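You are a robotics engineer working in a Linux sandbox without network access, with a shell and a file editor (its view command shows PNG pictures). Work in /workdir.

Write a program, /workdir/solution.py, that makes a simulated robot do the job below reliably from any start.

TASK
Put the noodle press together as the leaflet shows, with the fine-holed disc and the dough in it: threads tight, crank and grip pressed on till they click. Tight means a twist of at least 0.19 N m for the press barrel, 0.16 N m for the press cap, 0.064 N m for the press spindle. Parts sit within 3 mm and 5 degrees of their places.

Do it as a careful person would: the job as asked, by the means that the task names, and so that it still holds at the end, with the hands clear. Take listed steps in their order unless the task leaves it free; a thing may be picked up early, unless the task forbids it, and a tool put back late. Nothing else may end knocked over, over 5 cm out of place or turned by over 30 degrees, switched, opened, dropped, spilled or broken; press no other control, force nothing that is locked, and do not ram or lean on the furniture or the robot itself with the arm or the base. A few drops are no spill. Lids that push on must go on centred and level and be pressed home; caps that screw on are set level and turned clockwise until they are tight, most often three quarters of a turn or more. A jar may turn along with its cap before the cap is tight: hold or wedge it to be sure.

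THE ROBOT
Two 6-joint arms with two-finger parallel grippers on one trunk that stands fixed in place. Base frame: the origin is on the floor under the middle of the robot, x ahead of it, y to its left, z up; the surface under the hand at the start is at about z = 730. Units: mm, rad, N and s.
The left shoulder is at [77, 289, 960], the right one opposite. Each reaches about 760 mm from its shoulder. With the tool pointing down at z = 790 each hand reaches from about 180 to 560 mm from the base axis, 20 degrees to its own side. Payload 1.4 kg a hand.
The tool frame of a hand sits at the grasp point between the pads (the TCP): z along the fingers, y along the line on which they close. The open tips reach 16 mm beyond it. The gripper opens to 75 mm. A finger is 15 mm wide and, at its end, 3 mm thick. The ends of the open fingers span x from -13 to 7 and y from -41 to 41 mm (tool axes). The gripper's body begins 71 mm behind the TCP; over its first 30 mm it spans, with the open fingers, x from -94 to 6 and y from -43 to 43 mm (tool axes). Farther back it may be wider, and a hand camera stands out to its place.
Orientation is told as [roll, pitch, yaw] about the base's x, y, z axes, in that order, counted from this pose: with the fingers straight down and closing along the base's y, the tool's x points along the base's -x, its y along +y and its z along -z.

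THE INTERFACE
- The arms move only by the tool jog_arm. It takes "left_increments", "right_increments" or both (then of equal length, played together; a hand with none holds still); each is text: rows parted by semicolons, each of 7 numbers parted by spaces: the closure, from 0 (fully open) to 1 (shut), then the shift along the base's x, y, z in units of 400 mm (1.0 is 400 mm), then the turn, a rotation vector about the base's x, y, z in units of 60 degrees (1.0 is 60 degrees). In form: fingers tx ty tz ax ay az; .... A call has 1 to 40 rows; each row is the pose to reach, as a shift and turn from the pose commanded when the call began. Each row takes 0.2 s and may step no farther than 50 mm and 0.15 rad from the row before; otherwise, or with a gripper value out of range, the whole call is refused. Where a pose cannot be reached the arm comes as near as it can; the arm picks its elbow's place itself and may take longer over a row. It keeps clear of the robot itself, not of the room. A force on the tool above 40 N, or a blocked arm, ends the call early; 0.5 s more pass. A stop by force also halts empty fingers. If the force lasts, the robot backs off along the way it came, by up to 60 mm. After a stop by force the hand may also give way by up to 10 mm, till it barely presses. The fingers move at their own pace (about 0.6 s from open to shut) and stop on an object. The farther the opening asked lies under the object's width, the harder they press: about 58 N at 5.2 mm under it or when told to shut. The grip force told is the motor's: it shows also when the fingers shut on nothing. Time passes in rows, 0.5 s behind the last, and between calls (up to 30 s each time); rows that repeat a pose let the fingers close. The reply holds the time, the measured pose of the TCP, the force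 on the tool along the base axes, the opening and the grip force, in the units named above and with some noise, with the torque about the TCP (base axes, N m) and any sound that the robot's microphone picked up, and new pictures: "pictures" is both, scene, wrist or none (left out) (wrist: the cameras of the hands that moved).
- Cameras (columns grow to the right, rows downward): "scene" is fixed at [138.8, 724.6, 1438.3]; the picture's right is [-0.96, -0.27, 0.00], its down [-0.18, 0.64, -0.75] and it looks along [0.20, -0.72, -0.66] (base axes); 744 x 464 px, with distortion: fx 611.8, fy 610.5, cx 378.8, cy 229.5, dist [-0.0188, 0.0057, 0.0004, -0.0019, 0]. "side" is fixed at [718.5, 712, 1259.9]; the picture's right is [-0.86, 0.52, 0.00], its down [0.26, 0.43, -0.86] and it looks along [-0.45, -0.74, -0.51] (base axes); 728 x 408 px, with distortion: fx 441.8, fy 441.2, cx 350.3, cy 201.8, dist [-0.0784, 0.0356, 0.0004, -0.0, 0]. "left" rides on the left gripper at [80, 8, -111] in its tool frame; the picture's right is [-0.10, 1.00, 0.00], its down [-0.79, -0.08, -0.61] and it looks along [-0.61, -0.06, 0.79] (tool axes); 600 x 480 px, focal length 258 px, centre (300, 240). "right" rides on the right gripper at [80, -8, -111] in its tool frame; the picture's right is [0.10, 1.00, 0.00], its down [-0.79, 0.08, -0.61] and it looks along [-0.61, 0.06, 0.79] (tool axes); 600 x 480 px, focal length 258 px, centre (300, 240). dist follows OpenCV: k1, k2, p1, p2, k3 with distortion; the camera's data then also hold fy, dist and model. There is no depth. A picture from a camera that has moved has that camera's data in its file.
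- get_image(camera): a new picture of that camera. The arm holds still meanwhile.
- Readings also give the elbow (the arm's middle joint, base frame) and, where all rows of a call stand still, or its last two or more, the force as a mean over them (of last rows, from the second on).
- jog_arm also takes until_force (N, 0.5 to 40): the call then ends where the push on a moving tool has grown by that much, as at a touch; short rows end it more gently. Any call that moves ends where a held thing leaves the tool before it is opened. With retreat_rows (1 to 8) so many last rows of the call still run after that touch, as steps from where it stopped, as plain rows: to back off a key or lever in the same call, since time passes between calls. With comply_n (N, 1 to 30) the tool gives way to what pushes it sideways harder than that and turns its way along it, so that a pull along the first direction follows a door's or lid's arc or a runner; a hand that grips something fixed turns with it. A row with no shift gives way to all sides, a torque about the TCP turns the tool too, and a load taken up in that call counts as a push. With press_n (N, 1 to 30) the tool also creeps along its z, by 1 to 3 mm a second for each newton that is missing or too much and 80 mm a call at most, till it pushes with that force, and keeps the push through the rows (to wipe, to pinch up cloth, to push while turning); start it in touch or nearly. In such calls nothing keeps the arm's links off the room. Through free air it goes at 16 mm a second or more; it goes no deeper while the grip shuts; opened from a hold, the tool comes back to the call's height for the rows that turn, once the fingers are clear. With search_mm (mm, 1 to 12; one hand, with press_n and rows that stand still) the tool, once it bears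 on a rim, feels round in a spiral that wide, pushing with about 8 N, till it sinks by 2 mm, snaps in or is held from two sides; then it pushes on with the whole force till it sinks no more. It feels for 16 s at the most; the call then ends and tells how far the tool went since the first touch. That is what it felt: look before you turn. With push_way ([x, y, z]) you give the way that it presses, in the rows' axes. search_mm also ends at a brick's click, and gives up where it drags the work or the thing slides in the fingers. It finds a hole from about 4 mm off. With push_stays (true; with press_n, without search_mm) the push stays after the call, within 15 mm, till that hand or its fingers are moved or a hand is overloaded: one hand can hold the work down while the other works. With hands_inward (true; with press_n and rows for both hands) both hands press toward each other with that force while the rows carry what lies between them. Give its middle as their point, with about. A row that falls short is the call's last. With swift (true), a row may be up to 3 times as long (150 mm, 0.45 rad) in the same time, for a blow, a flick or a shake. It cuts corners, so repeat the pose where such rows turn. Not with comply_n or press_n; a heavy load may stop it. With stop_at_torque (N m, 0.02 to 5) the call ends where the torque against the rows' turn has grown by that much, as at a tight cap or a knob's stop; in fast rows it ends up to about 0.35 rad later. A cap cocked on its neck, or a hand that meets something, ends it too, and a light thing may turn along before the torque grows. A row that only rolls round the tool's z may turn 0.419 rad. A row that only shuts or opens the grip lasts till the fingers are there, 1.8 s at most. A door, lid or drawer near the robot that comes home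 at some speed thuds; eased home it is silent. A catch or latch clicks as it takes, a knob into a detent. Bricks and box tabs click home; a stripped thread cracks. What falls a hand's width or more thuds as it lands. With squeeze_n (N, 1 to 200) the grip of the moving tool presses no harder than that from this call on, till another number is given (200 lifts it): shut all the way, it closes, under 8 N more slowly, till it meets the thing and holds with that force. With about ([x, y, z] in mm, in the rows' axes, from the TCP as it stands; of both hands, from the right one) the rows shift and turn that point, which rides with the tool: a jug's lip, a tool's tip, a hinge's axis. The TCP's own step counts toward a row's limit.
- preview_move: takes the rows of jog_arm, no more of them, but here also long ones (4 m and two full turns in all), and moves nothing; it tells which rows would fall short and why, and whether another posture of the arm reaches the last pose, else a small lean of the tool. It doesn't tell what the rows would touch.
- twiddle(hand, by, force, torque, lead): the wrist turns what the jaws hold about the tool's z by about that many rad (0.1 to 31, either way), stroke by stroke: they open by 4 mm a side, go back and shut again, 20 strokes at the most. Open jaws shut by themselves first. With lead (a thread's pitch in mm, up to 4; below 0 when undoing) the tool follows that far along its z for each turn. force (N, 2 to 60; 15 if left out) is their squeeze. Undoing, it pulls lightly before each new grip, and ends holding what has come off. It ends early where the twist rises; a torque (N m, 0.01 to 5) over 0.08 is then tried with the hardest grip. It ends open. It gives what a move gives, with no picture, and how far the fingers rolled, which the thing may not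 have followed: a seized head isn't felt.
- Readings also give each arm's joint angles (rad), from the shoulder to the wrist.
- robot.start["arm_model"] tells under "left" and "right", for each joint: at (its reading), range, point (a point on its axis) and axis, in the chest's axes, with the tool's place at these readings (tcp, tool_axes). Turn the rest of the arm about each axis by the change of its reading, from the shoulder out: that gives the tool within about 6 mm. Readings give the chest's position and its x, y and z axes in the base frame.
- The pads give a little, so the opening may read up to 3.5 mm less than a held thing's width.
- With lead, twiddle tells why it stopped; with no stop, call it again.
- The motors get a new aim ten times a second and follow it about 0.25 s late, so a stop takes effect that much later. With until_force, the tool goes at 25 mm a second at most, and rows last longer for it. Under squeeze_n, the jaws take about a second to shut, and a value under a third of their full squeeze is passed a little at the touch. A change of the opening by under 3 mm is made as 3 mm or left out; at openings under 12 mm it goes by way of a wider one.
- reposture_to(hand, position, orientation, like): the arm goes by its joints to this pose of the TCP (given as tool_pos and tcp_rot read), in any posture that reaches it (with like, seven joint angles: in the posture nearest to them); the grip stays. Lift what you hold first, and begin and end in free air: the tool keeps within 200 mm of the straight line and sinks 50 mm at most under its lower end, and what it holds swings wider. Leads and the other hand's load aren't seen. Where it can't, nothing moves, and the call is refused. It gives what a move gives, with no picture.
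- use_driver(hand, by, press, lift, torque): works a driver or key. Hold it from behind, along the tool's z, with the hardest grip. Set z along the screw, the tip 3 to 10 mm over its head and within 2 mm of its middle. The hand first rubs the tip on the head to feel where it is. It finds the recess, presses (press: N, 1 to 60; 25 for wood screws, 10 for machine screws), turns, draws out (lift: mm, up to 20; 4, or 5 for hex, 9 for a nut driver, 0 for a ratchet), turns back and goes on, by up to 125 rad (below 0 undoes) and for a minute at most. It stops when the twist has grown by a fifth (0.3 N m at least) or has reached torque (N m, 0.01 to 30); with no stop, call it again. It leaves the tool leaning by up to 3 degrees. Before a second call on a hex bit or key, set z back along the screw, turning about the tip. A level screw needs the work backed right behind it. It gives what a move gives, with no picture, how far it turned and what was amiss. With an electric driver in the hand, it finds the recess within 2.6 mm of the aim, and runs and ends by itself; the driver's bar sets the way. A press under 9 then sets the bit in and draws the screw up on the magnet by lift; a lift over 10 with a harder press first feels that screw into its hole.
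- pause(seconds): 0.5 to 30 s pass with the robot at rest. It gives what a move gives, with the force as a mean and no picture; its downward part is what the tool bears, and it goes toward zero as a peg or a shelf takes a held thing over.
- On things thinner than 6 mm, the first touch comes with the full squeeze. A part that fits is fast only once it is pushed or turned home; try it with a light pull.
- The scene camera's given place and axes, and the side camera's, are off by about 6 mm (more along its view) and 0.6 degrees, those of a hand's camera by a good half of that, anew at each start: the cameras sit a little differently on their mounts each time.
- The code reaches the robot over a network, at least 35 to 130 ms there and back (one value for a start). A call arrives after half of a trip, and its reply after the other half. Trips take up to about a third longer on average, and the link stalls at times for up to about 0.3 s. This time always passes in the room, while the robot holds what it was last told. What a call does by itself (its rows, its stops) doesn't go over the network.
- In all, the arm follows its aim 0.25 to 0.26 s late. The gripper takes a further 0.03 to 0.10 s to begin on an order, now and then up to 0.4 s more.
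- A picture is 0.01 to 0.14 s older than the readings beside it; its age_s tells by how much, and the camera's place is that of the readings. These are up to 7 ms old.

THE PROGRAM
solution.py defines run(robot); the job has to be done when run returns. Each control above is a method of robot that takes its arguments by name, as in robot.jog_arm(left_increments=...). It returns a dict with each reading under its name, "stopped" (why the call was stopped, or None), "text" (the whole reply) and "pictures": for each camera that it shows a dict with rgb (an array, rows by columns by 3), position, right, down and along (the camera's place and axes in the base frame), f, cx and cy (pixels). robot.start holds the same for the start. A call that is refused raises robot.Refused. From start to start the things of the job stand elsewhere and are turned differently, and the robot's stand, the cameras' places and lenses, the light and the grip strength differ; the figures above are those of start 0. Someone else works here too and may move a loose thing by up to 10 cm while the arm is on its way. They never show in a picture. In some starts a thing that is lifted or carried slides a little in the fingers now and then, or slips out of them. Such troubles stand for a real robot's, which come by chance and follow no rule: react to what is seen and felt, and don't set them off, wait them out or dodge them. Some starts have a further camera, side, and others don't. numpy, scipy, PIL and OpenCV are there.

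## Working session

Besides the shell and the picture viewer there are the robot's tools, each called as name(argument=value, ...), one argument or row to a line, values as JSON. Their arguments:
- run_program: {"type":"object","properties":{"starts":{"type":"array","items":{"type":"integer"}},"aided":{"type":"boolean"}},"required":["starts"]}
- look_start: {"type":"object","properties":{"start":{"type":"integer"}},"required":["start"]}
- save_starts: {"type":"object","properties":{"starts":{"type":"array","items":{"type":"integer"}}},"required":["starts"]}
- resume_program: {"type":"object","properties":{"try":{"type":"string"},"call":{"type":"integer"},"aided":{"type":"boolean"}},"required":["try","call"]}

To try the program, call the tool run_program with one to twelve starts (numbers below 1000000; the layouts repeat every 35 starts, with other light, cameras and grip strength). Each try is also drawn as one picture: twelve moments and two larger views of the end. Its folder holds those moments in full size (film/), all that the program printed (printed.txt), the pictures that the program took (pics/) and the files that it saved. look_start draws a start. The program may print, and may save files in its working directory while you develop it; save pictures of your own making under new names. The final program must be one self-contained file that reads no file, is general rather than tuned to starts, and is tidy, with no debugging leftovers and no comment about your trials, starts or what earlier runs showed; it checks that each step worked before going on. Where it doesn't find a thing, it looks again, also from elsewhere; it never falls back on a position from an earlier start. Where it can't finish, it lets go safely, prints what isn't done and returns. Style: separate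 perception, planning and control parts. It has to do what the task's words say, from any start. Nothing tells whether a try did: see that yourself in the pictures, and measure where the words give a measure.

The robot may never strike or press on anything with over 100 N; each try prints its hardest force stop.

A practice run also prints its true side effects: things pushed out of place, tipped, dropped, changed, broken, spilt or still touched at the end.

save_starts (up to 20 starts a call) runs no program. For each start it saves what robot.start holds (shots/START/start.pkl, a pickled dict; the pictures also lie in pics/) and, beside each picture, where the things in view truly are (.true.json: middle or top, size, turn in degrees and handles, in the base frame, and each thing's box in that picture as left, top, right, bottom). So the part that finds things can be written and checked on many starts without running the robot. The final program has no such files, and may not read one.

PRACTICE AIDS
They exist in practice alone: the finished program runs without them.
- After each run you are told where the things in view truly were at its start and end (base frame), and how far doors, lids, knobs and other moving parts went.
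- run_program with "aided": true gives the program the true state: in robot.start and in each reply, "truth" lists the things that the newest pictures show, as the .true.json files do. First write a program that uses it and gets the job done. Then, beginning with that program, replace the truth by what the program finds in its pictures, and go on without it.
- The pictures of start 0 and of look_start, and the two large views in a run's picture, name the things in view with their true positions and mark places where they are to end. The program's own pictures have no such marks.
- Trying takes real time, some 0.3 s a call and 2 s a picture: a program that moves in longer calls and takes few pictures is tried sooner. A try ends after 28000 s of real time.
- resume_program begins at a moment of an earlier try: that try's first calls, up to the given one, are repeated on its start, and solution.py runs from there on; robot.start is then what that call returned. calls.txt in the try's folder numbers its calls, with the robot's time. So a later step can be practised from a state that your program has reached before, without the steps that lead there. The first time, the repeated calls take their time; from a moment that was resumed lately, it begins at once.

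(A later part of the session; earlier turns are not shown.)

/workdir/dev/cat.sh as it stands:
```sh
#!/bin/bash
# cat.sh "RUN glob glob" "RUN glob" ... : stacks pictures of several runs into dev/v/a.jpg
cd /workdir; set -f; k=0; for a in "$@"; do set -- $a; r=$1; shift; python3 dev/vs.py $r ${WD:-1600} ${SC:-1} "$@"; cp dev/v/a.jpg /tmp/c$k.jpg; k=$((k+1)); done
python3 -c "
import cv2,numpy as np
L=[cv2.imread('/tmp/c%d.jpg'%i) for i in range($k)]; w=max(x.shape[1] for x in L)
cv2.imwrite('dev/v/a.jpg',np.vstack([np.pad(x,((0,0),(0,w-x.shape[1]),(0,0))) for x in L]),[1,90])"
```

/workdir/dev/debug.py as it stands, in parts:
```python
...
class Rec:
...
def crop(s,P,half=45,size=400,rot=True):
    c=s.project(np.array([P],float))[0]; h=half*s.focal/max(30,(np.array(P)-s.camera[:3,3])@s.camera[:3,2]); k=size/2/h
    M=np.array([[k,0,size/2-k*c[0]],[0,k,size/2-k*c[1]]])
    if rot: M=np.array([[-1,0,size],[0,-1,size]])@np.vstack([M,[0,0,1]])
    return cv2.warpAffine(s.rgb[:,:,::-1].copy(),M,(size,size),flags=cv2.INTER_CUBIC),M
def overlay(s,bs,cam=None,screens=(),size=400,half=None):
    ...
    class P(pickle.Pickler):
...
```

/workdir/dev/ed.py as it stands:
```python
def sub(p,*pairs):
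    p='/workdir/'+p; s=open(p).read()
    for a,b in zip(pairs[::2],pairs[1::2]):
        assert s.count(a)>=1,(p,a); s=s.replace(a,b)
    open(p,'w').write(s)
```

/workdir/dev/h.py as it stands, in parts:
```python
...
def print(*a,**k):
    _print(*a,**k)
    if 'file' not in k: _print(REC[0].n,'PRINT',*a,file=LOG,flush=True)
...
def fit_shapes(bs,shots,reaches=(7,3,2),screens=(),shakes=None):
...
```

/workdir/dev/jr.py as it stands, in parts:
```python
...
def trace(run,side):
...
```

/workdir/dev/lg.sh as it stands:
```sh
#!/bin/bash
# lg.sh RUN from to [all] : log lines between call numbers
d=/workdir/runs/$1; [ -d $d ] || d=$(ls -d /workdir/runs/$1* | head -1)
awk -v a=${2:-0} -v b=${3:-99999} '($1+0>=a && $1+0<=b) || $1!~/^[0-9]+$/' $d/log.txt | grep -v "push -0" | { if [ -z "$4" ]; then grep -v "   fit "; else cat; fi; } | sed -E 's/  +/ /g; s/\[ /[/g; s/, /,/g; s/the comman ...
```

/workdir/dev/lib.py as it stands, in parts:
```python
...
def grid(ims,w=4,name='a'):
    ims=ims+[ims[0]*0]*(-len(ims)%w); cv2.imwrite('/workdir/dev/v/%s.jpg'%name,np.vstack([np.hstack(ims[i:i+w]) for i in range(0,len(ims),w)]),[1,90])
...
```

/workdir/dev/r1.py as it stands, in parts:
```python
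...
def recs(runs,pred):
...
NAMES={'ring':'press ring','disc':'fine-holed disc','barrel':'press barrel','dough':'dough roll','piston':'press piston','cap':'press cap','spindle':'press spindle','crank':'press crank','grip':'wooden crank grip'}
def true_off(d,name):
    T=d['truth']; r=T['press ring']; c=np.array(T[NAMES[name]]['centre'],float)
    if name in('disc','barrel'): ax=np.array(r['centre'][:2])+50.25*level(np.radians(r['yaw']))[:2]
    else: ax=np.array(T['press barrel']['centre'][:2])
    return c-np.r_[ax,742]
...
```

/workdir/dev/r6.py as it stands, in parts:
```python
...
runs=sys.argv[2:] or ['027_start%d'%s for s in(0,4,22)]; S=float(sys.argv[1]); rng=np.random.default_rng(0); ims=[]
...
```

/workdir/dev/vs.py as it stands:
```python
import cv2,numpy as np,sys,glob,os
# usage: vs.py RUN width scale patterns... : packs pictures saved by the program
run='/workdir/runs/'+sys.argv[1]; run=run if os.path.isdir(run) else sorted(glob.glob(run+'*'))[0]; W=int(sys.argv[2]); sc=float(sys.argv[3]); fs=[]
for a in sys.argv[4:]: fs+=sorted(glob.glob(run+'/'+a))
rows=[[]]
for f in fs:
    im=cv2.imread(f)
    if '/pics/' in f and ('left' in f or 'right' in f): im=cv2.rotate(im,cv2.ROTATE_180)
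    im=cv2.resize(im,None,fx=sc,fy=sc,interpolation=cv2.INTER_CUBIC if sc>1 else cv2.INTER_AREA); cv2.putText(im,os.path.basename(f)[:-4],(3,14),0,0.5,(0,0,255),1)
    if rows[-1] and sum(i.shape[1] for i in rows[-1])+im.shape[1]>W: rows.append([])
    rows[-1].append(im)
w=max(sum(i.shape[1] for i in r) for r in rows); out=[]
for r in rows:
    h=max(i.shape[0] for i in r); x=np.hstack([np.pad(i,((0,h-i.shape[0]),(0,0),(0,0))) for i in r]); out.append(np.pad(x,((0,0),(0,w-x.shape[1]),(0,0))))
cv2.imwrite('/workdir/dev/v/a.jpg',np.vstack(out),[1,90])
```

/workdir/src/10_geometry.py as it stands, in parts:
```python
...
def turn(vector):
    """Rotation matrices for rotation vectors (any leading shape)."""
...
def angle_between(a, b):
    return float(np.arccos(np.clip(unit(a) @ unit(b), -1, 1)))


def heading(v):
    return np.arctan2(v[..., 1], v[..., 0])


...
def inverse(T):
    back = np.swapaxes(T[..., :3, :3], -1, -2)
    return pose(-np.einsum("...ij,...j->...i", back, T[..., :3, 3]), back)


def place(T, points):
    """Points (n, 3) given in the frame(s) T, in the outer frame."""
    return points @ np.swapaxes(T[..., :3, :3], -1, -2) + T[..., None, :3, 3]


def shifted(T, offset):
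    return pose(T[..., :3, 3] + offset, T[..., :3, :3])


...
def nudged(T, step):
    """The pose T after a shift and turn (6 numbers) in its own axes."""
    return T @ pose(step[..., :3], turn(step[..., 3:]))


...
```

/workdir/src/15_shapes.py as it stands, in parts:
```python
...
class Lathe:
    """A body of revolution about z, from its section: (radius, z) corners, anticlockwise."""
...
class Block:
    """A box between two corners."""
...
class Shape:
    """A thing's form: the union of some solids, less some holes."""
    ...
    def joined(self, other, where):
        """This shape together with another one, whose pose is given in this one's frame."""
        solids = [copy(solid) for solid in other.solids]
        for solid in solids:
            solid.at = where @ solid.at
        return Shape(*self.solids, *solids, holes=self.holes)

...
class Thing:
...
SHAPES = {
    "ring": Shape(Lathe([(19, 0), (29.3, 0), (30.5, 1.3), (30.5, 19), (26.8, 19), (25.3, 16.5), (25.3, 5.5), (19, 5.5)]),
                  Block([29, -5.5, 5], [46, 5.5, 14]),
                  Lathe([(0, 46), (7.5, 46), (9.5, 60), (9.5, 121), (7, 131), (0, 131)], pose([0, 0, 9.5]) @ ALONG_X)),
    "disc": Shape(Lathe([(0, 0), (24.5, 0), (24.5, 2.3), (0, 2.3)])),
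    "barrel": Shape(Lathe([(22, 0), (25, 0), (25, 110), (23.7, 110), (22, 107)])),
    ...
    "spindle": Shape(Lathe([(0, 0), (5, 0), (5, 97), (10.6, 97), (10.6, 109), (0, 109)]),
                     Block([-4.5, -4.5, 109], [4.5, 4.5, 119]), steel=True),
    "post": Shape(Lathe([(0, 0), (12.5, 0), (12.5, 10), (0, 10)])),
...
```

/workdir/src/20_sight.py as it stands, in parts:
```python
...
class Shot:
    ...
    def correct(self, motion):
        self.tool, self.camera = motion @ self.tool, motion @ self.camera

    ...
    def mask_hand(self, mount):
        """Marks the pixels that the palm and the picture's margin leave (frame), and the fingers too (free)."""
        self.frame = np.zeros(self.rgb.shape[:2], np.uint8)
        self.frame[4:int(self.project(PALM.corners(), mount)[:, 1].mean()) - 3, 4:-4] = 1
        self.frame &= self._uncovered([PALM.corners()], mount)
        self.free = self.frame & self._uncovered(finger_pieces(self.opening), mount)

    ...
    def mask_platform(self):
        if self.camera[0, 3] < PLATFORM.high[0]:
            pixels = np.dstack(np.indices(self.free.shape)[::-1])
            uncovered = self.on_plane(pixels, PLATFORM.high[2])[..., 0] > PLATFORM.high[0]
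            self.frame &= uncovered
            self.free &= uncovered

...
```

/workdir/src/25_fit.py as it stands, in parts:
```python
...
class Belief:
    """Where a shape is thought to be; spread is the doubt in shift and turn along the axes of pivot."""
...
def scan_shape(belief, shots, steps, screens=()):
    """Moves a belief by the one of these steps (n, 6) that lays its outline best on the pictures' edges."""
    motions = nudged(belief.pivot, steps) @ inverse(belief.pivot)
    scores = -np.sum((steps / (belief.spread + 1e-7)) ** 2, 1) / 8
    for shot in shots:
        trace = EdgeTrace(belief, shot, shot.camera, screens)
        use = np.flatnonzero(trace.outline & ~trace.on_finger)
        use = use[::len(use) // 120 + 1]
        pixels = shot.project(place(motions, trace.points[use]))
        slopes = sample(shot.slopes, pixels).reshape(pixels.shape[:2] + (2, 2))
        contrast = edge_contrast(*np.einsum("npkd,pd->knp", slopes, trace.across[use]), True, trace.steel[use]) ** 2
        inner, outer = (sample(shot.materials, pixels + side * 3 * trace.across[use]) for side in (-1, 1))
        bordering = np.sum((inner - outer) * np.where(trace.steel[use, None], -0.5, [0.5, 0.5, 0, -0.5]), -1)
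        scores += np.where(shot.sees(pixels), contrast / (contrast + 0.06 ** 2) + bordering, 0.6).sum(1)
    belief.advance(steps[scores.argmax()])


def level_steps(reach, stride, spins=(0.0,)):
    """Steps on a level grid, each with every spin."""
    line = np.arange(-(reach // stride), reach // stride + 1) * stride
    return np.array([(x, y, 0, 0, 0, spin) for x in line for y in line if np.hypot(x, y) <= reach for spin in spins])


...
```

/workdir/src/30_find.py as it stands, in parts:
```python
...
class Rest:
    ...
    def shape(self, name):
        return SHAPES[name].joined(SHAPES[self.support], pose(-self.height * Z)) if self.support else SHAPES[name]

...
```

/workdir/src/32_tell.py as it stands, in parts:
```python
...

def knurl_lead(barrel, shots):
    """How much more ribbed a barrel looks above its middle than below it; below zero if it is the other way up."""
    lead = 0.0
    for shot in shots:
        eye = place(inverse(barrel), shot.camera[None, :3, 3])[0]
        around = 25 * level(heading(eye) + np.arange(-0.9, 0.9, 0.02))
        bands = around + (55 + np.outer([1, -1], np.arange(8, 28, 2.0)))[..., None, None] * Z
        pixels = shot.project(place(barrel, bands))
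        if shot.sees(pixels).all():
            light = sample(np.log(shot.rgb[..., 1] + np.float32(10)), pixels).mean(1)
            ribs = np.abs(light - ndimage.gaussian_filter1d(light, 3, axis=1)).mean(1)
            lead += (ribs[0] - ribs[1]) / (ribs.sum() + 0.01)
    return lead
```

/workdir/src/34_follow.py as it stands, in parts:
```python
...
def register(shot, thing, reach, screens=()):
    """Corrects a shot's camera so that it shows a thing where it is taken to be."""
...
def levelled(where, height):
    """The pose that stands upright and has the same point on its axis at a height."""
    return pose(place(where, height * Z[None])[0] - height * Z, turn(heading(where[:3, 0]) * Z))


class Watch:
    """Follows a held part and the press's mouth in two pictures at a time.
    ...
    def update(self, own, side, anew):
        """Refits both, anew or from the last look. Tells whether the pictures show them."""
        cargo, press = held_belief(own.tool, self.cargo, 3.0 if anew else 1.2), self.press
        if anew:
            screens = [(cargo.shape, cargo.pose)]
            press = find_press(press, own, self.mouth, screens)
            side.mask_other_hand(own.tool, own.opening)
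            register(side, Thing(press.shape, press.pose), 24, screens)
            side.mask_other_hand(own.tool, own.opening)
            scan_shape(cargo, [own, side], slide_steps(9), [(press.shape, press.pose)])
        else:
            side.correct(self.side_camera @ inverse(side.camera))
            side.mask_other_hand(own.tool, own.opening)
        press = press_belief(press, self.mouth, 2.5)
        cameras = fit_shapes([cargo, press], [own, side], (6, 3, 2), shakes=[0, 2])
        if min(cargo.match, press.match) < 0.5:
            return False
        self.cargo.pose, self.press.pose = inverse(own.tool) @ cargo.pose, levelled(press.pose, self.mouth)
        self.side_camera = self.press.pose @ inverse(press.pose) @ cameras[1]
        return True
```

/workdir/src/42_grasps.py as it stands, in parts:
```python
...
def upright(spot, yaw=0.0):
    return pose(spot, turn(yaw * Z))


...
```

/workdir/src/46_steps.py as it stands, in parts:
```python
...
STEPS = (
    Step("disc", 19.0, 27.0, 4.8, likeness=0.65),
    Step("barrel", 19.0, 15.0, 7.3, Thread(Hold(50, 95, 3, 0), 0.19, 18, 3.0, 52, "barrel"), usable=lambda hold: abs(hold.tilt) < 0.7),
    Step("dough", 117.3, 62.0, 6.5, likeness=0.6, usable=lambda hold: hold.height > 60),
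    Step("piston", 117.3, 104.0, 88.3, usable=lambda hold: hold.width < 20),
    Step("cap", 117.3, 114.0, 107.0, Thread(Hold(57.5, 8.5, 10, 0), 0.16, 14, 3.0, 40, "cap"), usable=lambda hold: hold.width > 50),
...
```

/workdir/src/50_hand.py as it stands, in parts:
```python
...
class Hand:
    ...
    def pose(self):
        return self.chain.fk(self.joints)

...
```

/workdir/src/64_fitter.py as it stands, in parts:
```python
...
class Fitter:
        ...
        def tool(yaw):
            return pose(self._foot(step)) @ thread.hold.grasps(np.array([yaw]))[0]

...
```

```bash
cd /workdir; W=230 dev/lg.sh 029_start0 438 800 | grep -v "^[0-9]*    fit" | cut -c1-220 | head -70
```

```text
438 MARK crank t 873 wall 282
438 plan crank [('right',10,19,[294,-199,968],1)]
446 picked right pos [345.1 -342.9 799.1] F [-0.5 -0.4 -3. ] T [-0.01 -0.04 0.03] w 17.8 gf 58.3 crank [352,-366,796] y-90 t0 [781,810]
451 off [8.1 -0.9 24.2] [0.8 -0.2 -0.2] F [-2.8 -2.1 -1.9] crank [274,-214,1011] y-146 t1 [996,1025]; spindle [302,-196,916] y-56 t0 [857,976]
456 off [-2.2 0.1 7.3] [0.1 -0.4 0.3] F [1.7 1.8 1.4] crank [283,-209,994] y-146 t0 [980,1008]; spindle [302,-196,916] y-56 t0 [857,976]
459 off [0.3 -0.1 4.7] [0.3 -0.1 -0.2] F [2.1 1.3 1.2] crank [280,-210,991] y-146 t1 [976,1005]; spindle [302,-196,916] y-56 t0 [857,976]
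459 MARK crank_over t 908 wall 322
462 off [0.2 -0.2 -6.7] [0.4 0. -0.2] F [2.1 0.6 4.5] crank [280,-210,979] y-146 t1 [965,994]; spindle [302,-196,916] y-56 t0 [857,976]
462 enter True right pos [296.1 -198. 984.1] F [2.1 0.6 4.5] T [-0.08 0.14 -0.04] w 17.8 gf 58.2
463 MARK crank_in t 917 wall 337
464 push 6 right pos [295.8 -197.9 982.4] F [-0.2 0.2 8.4] T [-0.04 0.16 -0.03] w 17.8 gf 58.3
465 push 9 right pos [295.9 -197.7 981.7] F [0.3 0.6 13.2] T [-0.06 0.2 -0.01] w 17.8 gf 58.2
466 push 12 right pos [295.8 -197.7 981.6] F [-0.3 0.5 16. ] T [-0.06 0.19 0. ] w 17.8 gf 57.3
467 push 15 right pos [295.8 -198. 981.1] F [-0.1 0. 18.9] T [-0.08 0.09 0. ] w 17.8 gf 58.0
468 push 18 right pos [296.3 -197.7 979.9] F [-0.3 0.4 21.5] T [-0.01 0.16 0.02] w 17.8 gf 57.9 ['heard: snap']
469 push 21 right pos [294.7 -198.2 977.4] F [0.7 -1.2 24. ] T [-0.08 0.15 0.03] w 17.8 gf 57.8
470 push 24 right pos [295.3 -198.4 975.5] F [-1.3 -0.5 27.2] T [-0.09 0.06 -0.02] w 17.8 gf 57.5
471 push 27 right pos [295.7 -198.6 975. ] F [-0.4 0.4 32.6] T [-0.09 0.06 -0.01] w 17.8 gf 58.1
472 push 30 right pos [295.7 -198. 974.5] F [-0.4 -0.4 35.1] T [-0.02 0.04 -0.02] w 17.8 gf 57.5
473 push 33 right pos [295.7 -198. 974.3] F [-0.7 -0.2 37.2] T [0. 0.02 0.02] w 17.8 gf 57.9
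474 push 36 right pos [296.8 -197.6 981.5] F [-0.1 0. 5.2] T [0.1 -0.19 0.01] w 17.8 gf 58.2 ['stopped in row 3 (right hand): the force on the tool passed its limit at 40 N (the readings are from after the stop); the com
483 inspect crank (array([-0.2,0.2,1.3]),array([-0.4,-0.1,-0.3]),'yaw -146.7') crank [281,-210,978] y-146 t0 [964,992]; ring [326,-152,751] y-118 t0 [742,761]
483 MARK grip t 949 wall 377
483 plan grip [('right',100,21,[254,-342,753],0),('right',55,21,[251,-227,983],1)]
491 picked right pos [464.8 -36.6 789.2] F [-0.6 0.3 -1.9] T [0.07 -0.01 -0.04] w 21.2 gf 57.5 grip [470,-32,784] y62 t86 [769,798]
496 set down [254. -342. 753.]
496 plan grip [('right',55,21,[251,-227,983],1)]
503 picked right pos [253.2 -367.1 791.2] F [0.8 -1.8 -0.9] T [-0.02 -0.01 0. ] w 21.2 gf 57.8 grip [262,-354,784] y9 t87 [768,799]
508 off [7. 0.3 23.7] [-4. 1.1 164.9] F [0.9 -1.1 1.7] grip [257,-224,1030] y-154 t2 [1012,1048]; crank [281,-210,978] y-146 t0 [964,992]
512 off [-0.7 -0.4 4.3] [0.6 0.1 164.9] F [0. -1.2 2.5] grip [256,-230,1012] y-154 t1 [995,1030]; crank [281,-210,978] y-146 t0 [964,992]
512 MARK grip_over t 1015 wall 462
515 off [2.3 -3.5 0.9] [-1.7 2.6 165.3] F [-0.5 -0.9 6. ] grip [259,-229,1009] y-153 t1 [992,1027]; crank [281,-210,978] y-146 t0 [964,992]
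515 enter False right pos [246.7 -237.2 1018.6] F [-0.5 -0.9 6. ] T [-0.01 0.15 -0.01] w 21.2 gf 58.0
518 PRINT Trouble with the grip: the grip or the press is not to be seen.
527 set down [252. -343. 752.]
568 stock missing {'spare disc 1': ([276,270,747],1.65),'spare disc 2': ([275,99,749],1.57)}
568 plan grip [('right',55,21,[253,-229,983],1)]
575 picked right pos [252.2 -367.4 791.3] F [1.1 -0.9 -1.9] T [-0.04 0. 0.02] w 21.2 gf 57.4 grip [262,-355,784] y10 t87 [769,799]
580 PRINT Trouble with the grip: the grip or the press is not to be seen.
589 set down [252. -343. 752.]
630 stock missing {'spare disc 1': ([276,270,747],1.65),'spare disc 2': ([275,99,749],1.57)}
630 plan grip [('right',55,21,[252,-229,983],1)]
637 picked right pos [253.1 -367.2 791.2] F [0.3 -0.8 -1.2] T [-0.05 -0.03 -0.01] w 21.4 gf 57.7 grip [262,-355,786] y10 t87 [771,800]
642 PRINT Trouble with the grip: the grip or the press is not to be seen.
651 set down [254. -343. 752.]
692 stock missing {'spare disc 1': ([276,270,747],1.65),'spare disc 2': ([275,99,749],1.57)}
692 plan grip [('right',55,21,[252,-229,983],1)]
699 picked right pos [254.1 -366.3 791.4] F [1.4 -1. -1.6] T [-0.07 0. 0.03] w 21.2 gf 58.6 grip [264,-354,784] y5 t87 [769,799]
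704 PRINT Trouble with the grip: the grip or the press is not to be seen.
704 ENOUGH
704 END wall 769
```

```bash
cd /workdir; W=150 dev/lg.sh 029_start0 503 519 all | grep fit; WD=1600 SC=1 dev/cat.sh "029_start0 v459_crank_ring* v462_crank_ring* v512_grip_ring* v515_grip_ring* v518_grip_ring* v580_grip_ring*"
```

```text
503 fit grip [1. 0.3 -0.2] [-0. -1.8 0. ] m 0.63 s 1.00
508 fit ring [-1. -1. 2.5] [0.2 0.4 0.4] m 0.85 s 0.44
508 fit ring [-5.4 -11.6 3.1] [0.6 0.2 -0.9] m 0.40 s 0.28
508 fit grip [-4.2 0.5 4. ] [-0. -2.5 0. ] m 0.52 s 1.00
508 fit ring [0.6 -0.2 -0.3] [0.1 0.1 -0.1] m 0.63 s 0.44
512 fit grip [1.6 0. -0.1] [0. 0.3 -0. ] m 0.55 s 1.00
512 fit ring [-0.5 0.3 0.1] [0.3 0.6 0.1] m 0.66 s 0.60
515 fit grip [0.7 -0.1 -1.3] [0. -0.1 -0. ] m 0.56 s 1.00
515 fit ring [-1.3 0.3 -1.4] [0.5 0.7 -0. ] m 0.68 s 0.54
518 fit ring [0.8 -0.9 1.2] [0.2 0.4 0.2] m 0.88 s 0.54
518 fit ring [22.7 -9.5 -0.1] [0.4 0.3 -0.8] m 0.32 s 0.25
518 fit grip [1.9 -0.4 -3.3] [-0. 0.6 0.1] m 0.43 s 1.00
518 fit ring [0.4 -0.1 -0.2] [0. 0.1 -0. ] m 0.64 s 0.54
```

View /workdir/dev/v/a.jpg

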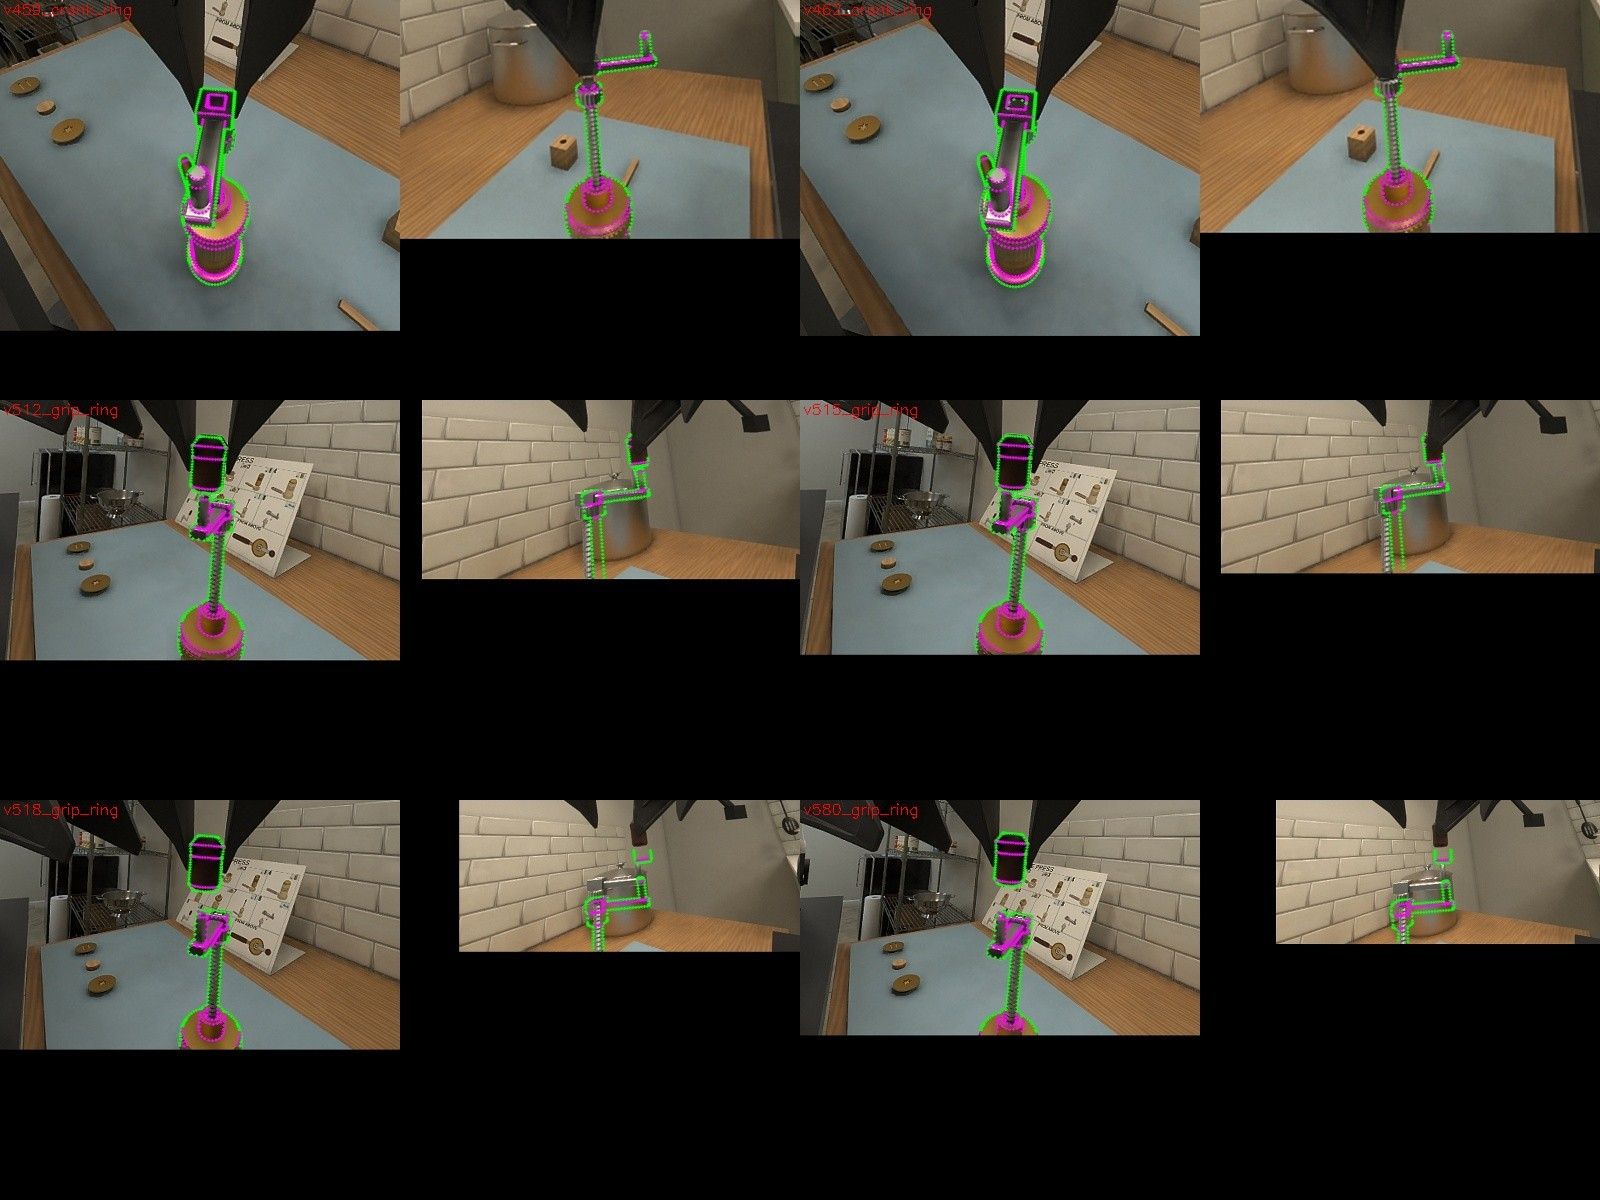

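```bash
cd /workdir/dev; cat > t2.py <<'EOF'
from r1 import *
HEAD=Shape(Lathe([(0,97),(10.6,97),(10.6,109),(0,109)]),Block([-4.5,-4.5,109],[4.5,4.5,119]),steel=True)
ims=[]
for d in recs(sys.argv[1:] or ['028_start0'],lambda d:d['label'] in('cap','spindle') and len(d['shots'])==1 and d['pre'][0][1][5]<1e-3 and d['truth'].get('press spindle',{}).get('centre',[0,0,0])[2]>900):
    s=d['shots'][0]; b=d['bs'][0]; T=d['truth']['press spindle']
    if d['label']=='cap': P=upright(levelled(b.pose,25)[:3,3]+(T['foot_top_z'][0]-849)*Z)
    else: continue
    b0=Belief(SHAPES['spindle'],P,[2,2,2,1e-4,1e-4,1e-4],P@pose(109*Z))
    scan_shape(b0,[s],np.array([(x,y,z,0,0,0) for x in np.arange(-4,4.1) for y in np.arange(-4,4.1) for z in (-3,-1.5,0,1.5,3)])); fit_shapes([b0],[s],(3,2))
    out=[]
    for spin in np.radians(np.arange(0,90,15)):
        Q=b0.pose@pose(rotation=turn(spin*Z)); b=Belief(HEAD,Q,[0.7,0.7,0.7,1e-4,1e-4,0.15],Q@pose(109*Z)); fit_shapes([b],[s],(2,1.5))
        sq=Belief(Shape(HEAD.solids[1],steel=True),b.pose,[0.2,0.2,0.2,1e-4,1e-4,0.05],b.pose@pose(109*Z)); fit_shapes([sq],[s],(1.5,))
        out.append((round(b.match,2),round(sq.match,2),round((np.degrees(heading(b.pose[:3,0]))-T['yaw']+45)%90-45,1),b))
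    out.sort(key=lambda o:-o[0]-o[1]); print(d['n'],b0.step[:3].round(1),[o[:3] for o in out[:4]])
    ims.append(crop(s,place(out[0][3].pose,[[0,0,110]])[0],20,260)[0]); ims.append(overlay(s,[out[0][3]],size=260,half=20))
grid(ims,6)
EOF
sed -i 's/place(out\[0\]\[3\].pose,\[\[0,0,110\]\])/place(out[0][3].pose,np.array([[0,0,108.]]))/' t2.py; OMP_NUM_THREADS=1 python3 t2.py | sed 's/np.float64//g'
```

```text
381 [ 1.4 -1.5  1.2] [(0.75, 0.71, (-1.9)), (0.75, 0.7, (1.8)), (0.74, 0.54, (-16.4)), (0.7, 0.48, (20.4))]
387 [ 1.4 -1.5  0.5] [(0.75, 0.73, (-2.3)), (0.73, 0.66, (6.3)), (0.7, 0.59, (-10.9)), (0.69, 0.48, (28.0))]
393 [ 0.7 -0.8 -0.6] [(0.76, 0.76, (-2.2)), (0.75, 0.77, (0.5)), (0.7, 0.49, (-18.5)), (0.68, 0.45, (18.6))]
399 [ 1.3 -1.   0.2] [(0.79, 0.83, (-0.9)), (0.78, 0.83, (-3.5)), (0.7, 0.58, (18.4)), (0.67, 0.46, (33.1))]
405 [ 0.7 -0.9 -1.1] [(0.75, 0.78, (-2.5)), (0.76, 0.77, (0.1)), (0.66, 0.43, (17.6)), (0.67, 0.39, (-25.7))]
411 [-0.  -0.4 -1.3] [(0.72, 0.85, (0.6)), (0.71, 0.84, (-2.6)), (0.69, 0.76, (8.4)), (0.61, 0.43, (32.1))]
417 [ 1.9 -1.8  0.7] [(0.77, 0.74, (-1.6)), (0.76, 0.73, (-4.3)), (0.69, 0.64, (7.5)), (0.67, 0.37, (43.0))]
424 [-3.   1.6  1.3] [(0.48, 0.33, (-2.7)), (0.48, 0.3, (6.5)), (0.47, 0.26, (-30.6)), (0.48, 0.24, (-18.4))]
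```

View /workdir/dev/v/a.jpg

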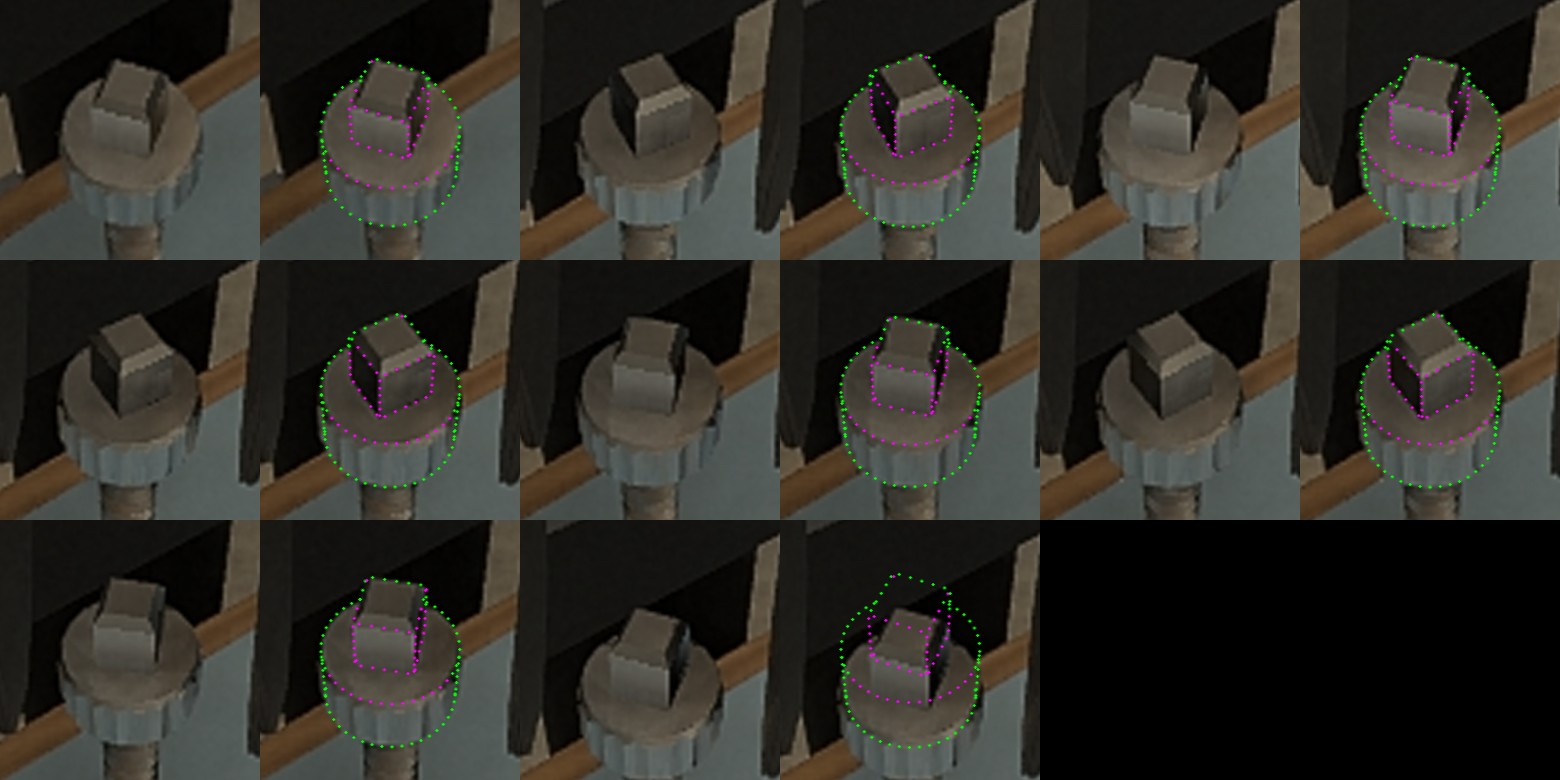

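```bash
cd /workdir/dev; cat > e1.py <<'EOF'
from ed import sub
sub('src/25_fit.py','''        use = np.flatnonzero(trace.outline & ~trace.on_finger)
        use = use[::len(use) // 120 + 1]
''','''        use = np.flatnonzero((trace.outline | trace.steel) & ~trace.on_finger)
        use = use[::len(use) // 150 + 1]
        outline, steel = trace.outline[use], trace.steel[use]
''','trace.across[use]), True, trace.steel[use]) ** 2','trace.across[use]), outline, steel) ** 2',
'bordering = np.sum((inner - outer) * np.where(trace.steel[use, None], -0.5, [0.5, 0.5, 0, -0.5]), -1)','bordering = outline * np.sum((inner - outer) * np.where(steel[:, None], -0.5, [0.5, 0.5, 0, -0.5]), -1)')
sub('src/15_shapes.py','''Block([-4.5, -4.5, 109], [4.5, 4.5, 119]), steel=True),''','''Block([-4.5, -4.5, 109], [4.5, 4.5, 117]), Block([-3.4, -3.4, 118.6], [3.4, 3.4, 119]), steel=True),''')
sub('src/32_tell.py','''def knurl_lead(''','''def square_heading(spindle, shot):
    """The heading, up to quarter turns, of the square on an upright spindle's head, and how well it matches."""
    head = Shape(Lathe([(0, 97), (10.6, 97), (10.6, 109), (0, 109)]), *SHAPES["spindle"].solids[1:], steel=True)
    found = []
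    for spin in np.radians(np.arange(0, 90, 15)):
        where = pose(spindle[:3, 3], turn(spin * Z))
        whole = Belief(head, where, [2.5, 2.5, 1, 1e-4, 1e-4, 0.2], where @ pose(109 * Z))
        scan_shape(whole, [shot], level_steps(6, 0.7))
        fit_shapes([whole], [shot], (2, 1.5))
        square = Belief(Shape(*head.solids[1:]), whole.pose, [0.2, 0.2, 0.2, 1e-4, 1e-4, 0.1], whole.pose @ pose(109 * Z))
        fit_shapes([square], [shot], (1.5, 1.5))
        found.append((heading(square.pose[:3, 0]), (whole.match + square.match) / 2))
    return max(found, key=lambda each: each[1])


def knurl_lead(''')
sub('src/34_follow.py','register(side, Thing(press.shape, press.pose), 24, screens)','register(side, Thing(press.shape.joined(cargo.shape, inverse(press.pose) @ cargo.pose), press.pose), 27)')
EOF
python3 e1.py; cat > t2.py <<'EOF'
from r1 import *
for d in recs(sys.argv[1:] or ['028_start0'],lambda d:d['label'] in('cap','spindle') and len(d['shots'])==1 and d['pre'][0][1][5]<1e-3 and d['truth'].get('press spindle',{}).get('centre',[0,0,0])[2]>900):
    s=d['shots'][0]; b=d['bs'][0]; T=d['truth']['press spindle']
    if d['label']=='cap': P=upright(levelled(b.pose,25)[:3,3]+(T['foot_top_z'][0]-849)*Z)
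    else: continue
    t=time.time(); y,m=square_heading(P,s); print(d['n'],'%.1f %.2f %.1fs'%((np.degrees(y)-T['yaw']+45)%90-45,m,time.time()-t))
EOF
cat > r7.py <<'EOF'
from r1 import *
# r7.py name noise runs...: offline Watch on the recorded pairs
MOUTH={s.name:s.mouth for s in STEPS}; name=sys.argv[1]; S=float(sys.argv[2]); rng=np.random.default_rng(int(os.environ.get('SEED',0))); ims=[]
for run in sys.argv[3:]:
  for d in recs([run],lambda d:d['label'].startswith(name) and len(d['bs'])==2 and d['pre'][0][1][1]<1.1):
    T=d['truth'][NAMES[name]]; own,side=d['shots']; b,p=d['bs']
    held=pose(8*Z)@nudged(np.eye(4),rng.normal(0,[2*S+1e-9,0,2*S+1e-9,0,0.05*S+1e-9,0]))@pose(-8*Z)@inverse(own.tool)@b.pose
    cargo=Thing(b.shape,held); press=Thing(p.shape,shifted(levelled(p.pose,MOUTH[name]),np.r_[rng.normal(0,4,2),0]))
    side.mask_hand(inverse(side.tool)@side.camera); side.mask_platform(); side.correct(pose(rng.normal(0,4,3)))
    w=Watch(cargo,press,MOUTH[name]); ok=w.update(own,side,True)
    if not ok: print(run,d['n'],'FAILED'); continue
    P=own.tool@cargo.pose; off=Thing(cargo.shape,P).middle-press.pose[:3,3]
    print(run,d['n'],'err',(off-true_off(d,name)).round(1),'tilt %.1f true %s'%(np.degrees(angle_between(P[:3,2],Z)),T['tilt']))
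    bs=[Belief(cargo.shape,P,np.ones(6)),Belief(press.shape,press.pose,np.ones(6))]
    ims+=[overlay(s,bs,c,size=400) for s,c in zip(d['shots'],(own.camera,w.side_camera))]
grid(ims[:12],4)
EOF
export OMP_NUM_THREADS=1; python3 t2.py | tr '\n' ';'; echo; python3 r6.py 1 | cut -c1-70; python3 r7.py crank 1 029_start0; python3 r7.py grip 0.5 029_start0
```

```text
381 1.0 0.72 0.3s;387 -0.6 0.66 0.3s;393 1.2 0.66 0.3s;399 -1.7 0.69 0.3s;405 -0.1 0.71 0.3s;411 -0.2 0.69 0.3s;417 -0.7 0.67 0.3s;424 3.3 0.65 0.3s;
0 349 hand [-0.  -0.2 -1.7] tilt 1.1 true 1 m 0.76
0 354 err [ 1.3  0.4 -1.5] tilt 0.4 true 2
0 358 err [ 1.  -0.1 -1.7] tilt 0.4 true 0
0 362 err [ 1.8 -0.2 -2.3] tilt 0.3 true 0
0 365 err [ 1.3  0.4 -1.9] tilt 0.1 true 0
4 389 hand [ 2.9 -0.5 -6.8] tilt 0.9 true 1 m 0.77
4 394 err [ 0.6 -0.5  1.3] tilt 9.9 true 11
4 397 err [-0.2 -0.6 -1.9] tilt 10.3 true 10
4 400 err [ 0.6 -0.3  1.2] tilt 9.3 true 10
22 534 hand [-3.  -0.2 -3.1] tilt 0.4 true 1 m 0.72
22 539 err [ 0.  -0.2 -2.1] tilt 9.0 true 10
029_start0 451 err [-0.1  0.7  0.3] tilt 1.1 true 1
029_start0 456 err [0.2 0.2 0.9] tilt 0.5 true 0
029_start0 459 err [0.9 0.4 0.8] tilt 0.5 true 1
029_start0 462 err [0.7 0.4 1.5] tilt 0.5 true 1
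029_start0 508 err [2.5 3.4 1.1] tilt 2.4 true 2
029_start0 512 err [1.6 3.4 0.5] tilt 0.3 true 1
029_start0 515 err [2.  3.3 0.6] tilt 2.5 true 1
029_start0 518 err [-0.3  0.6  0.1] tilt 1.0 true 2
029_start0 580 err [0.4 0.8 0.3] tilt 1.8 true 2
029_start0 642 err [-1.   0.1  1. ] tilt 3.0 true 2
029_start0 704 err [ 0.7  2.1 -0.8] tilt 1.1 true 2
```

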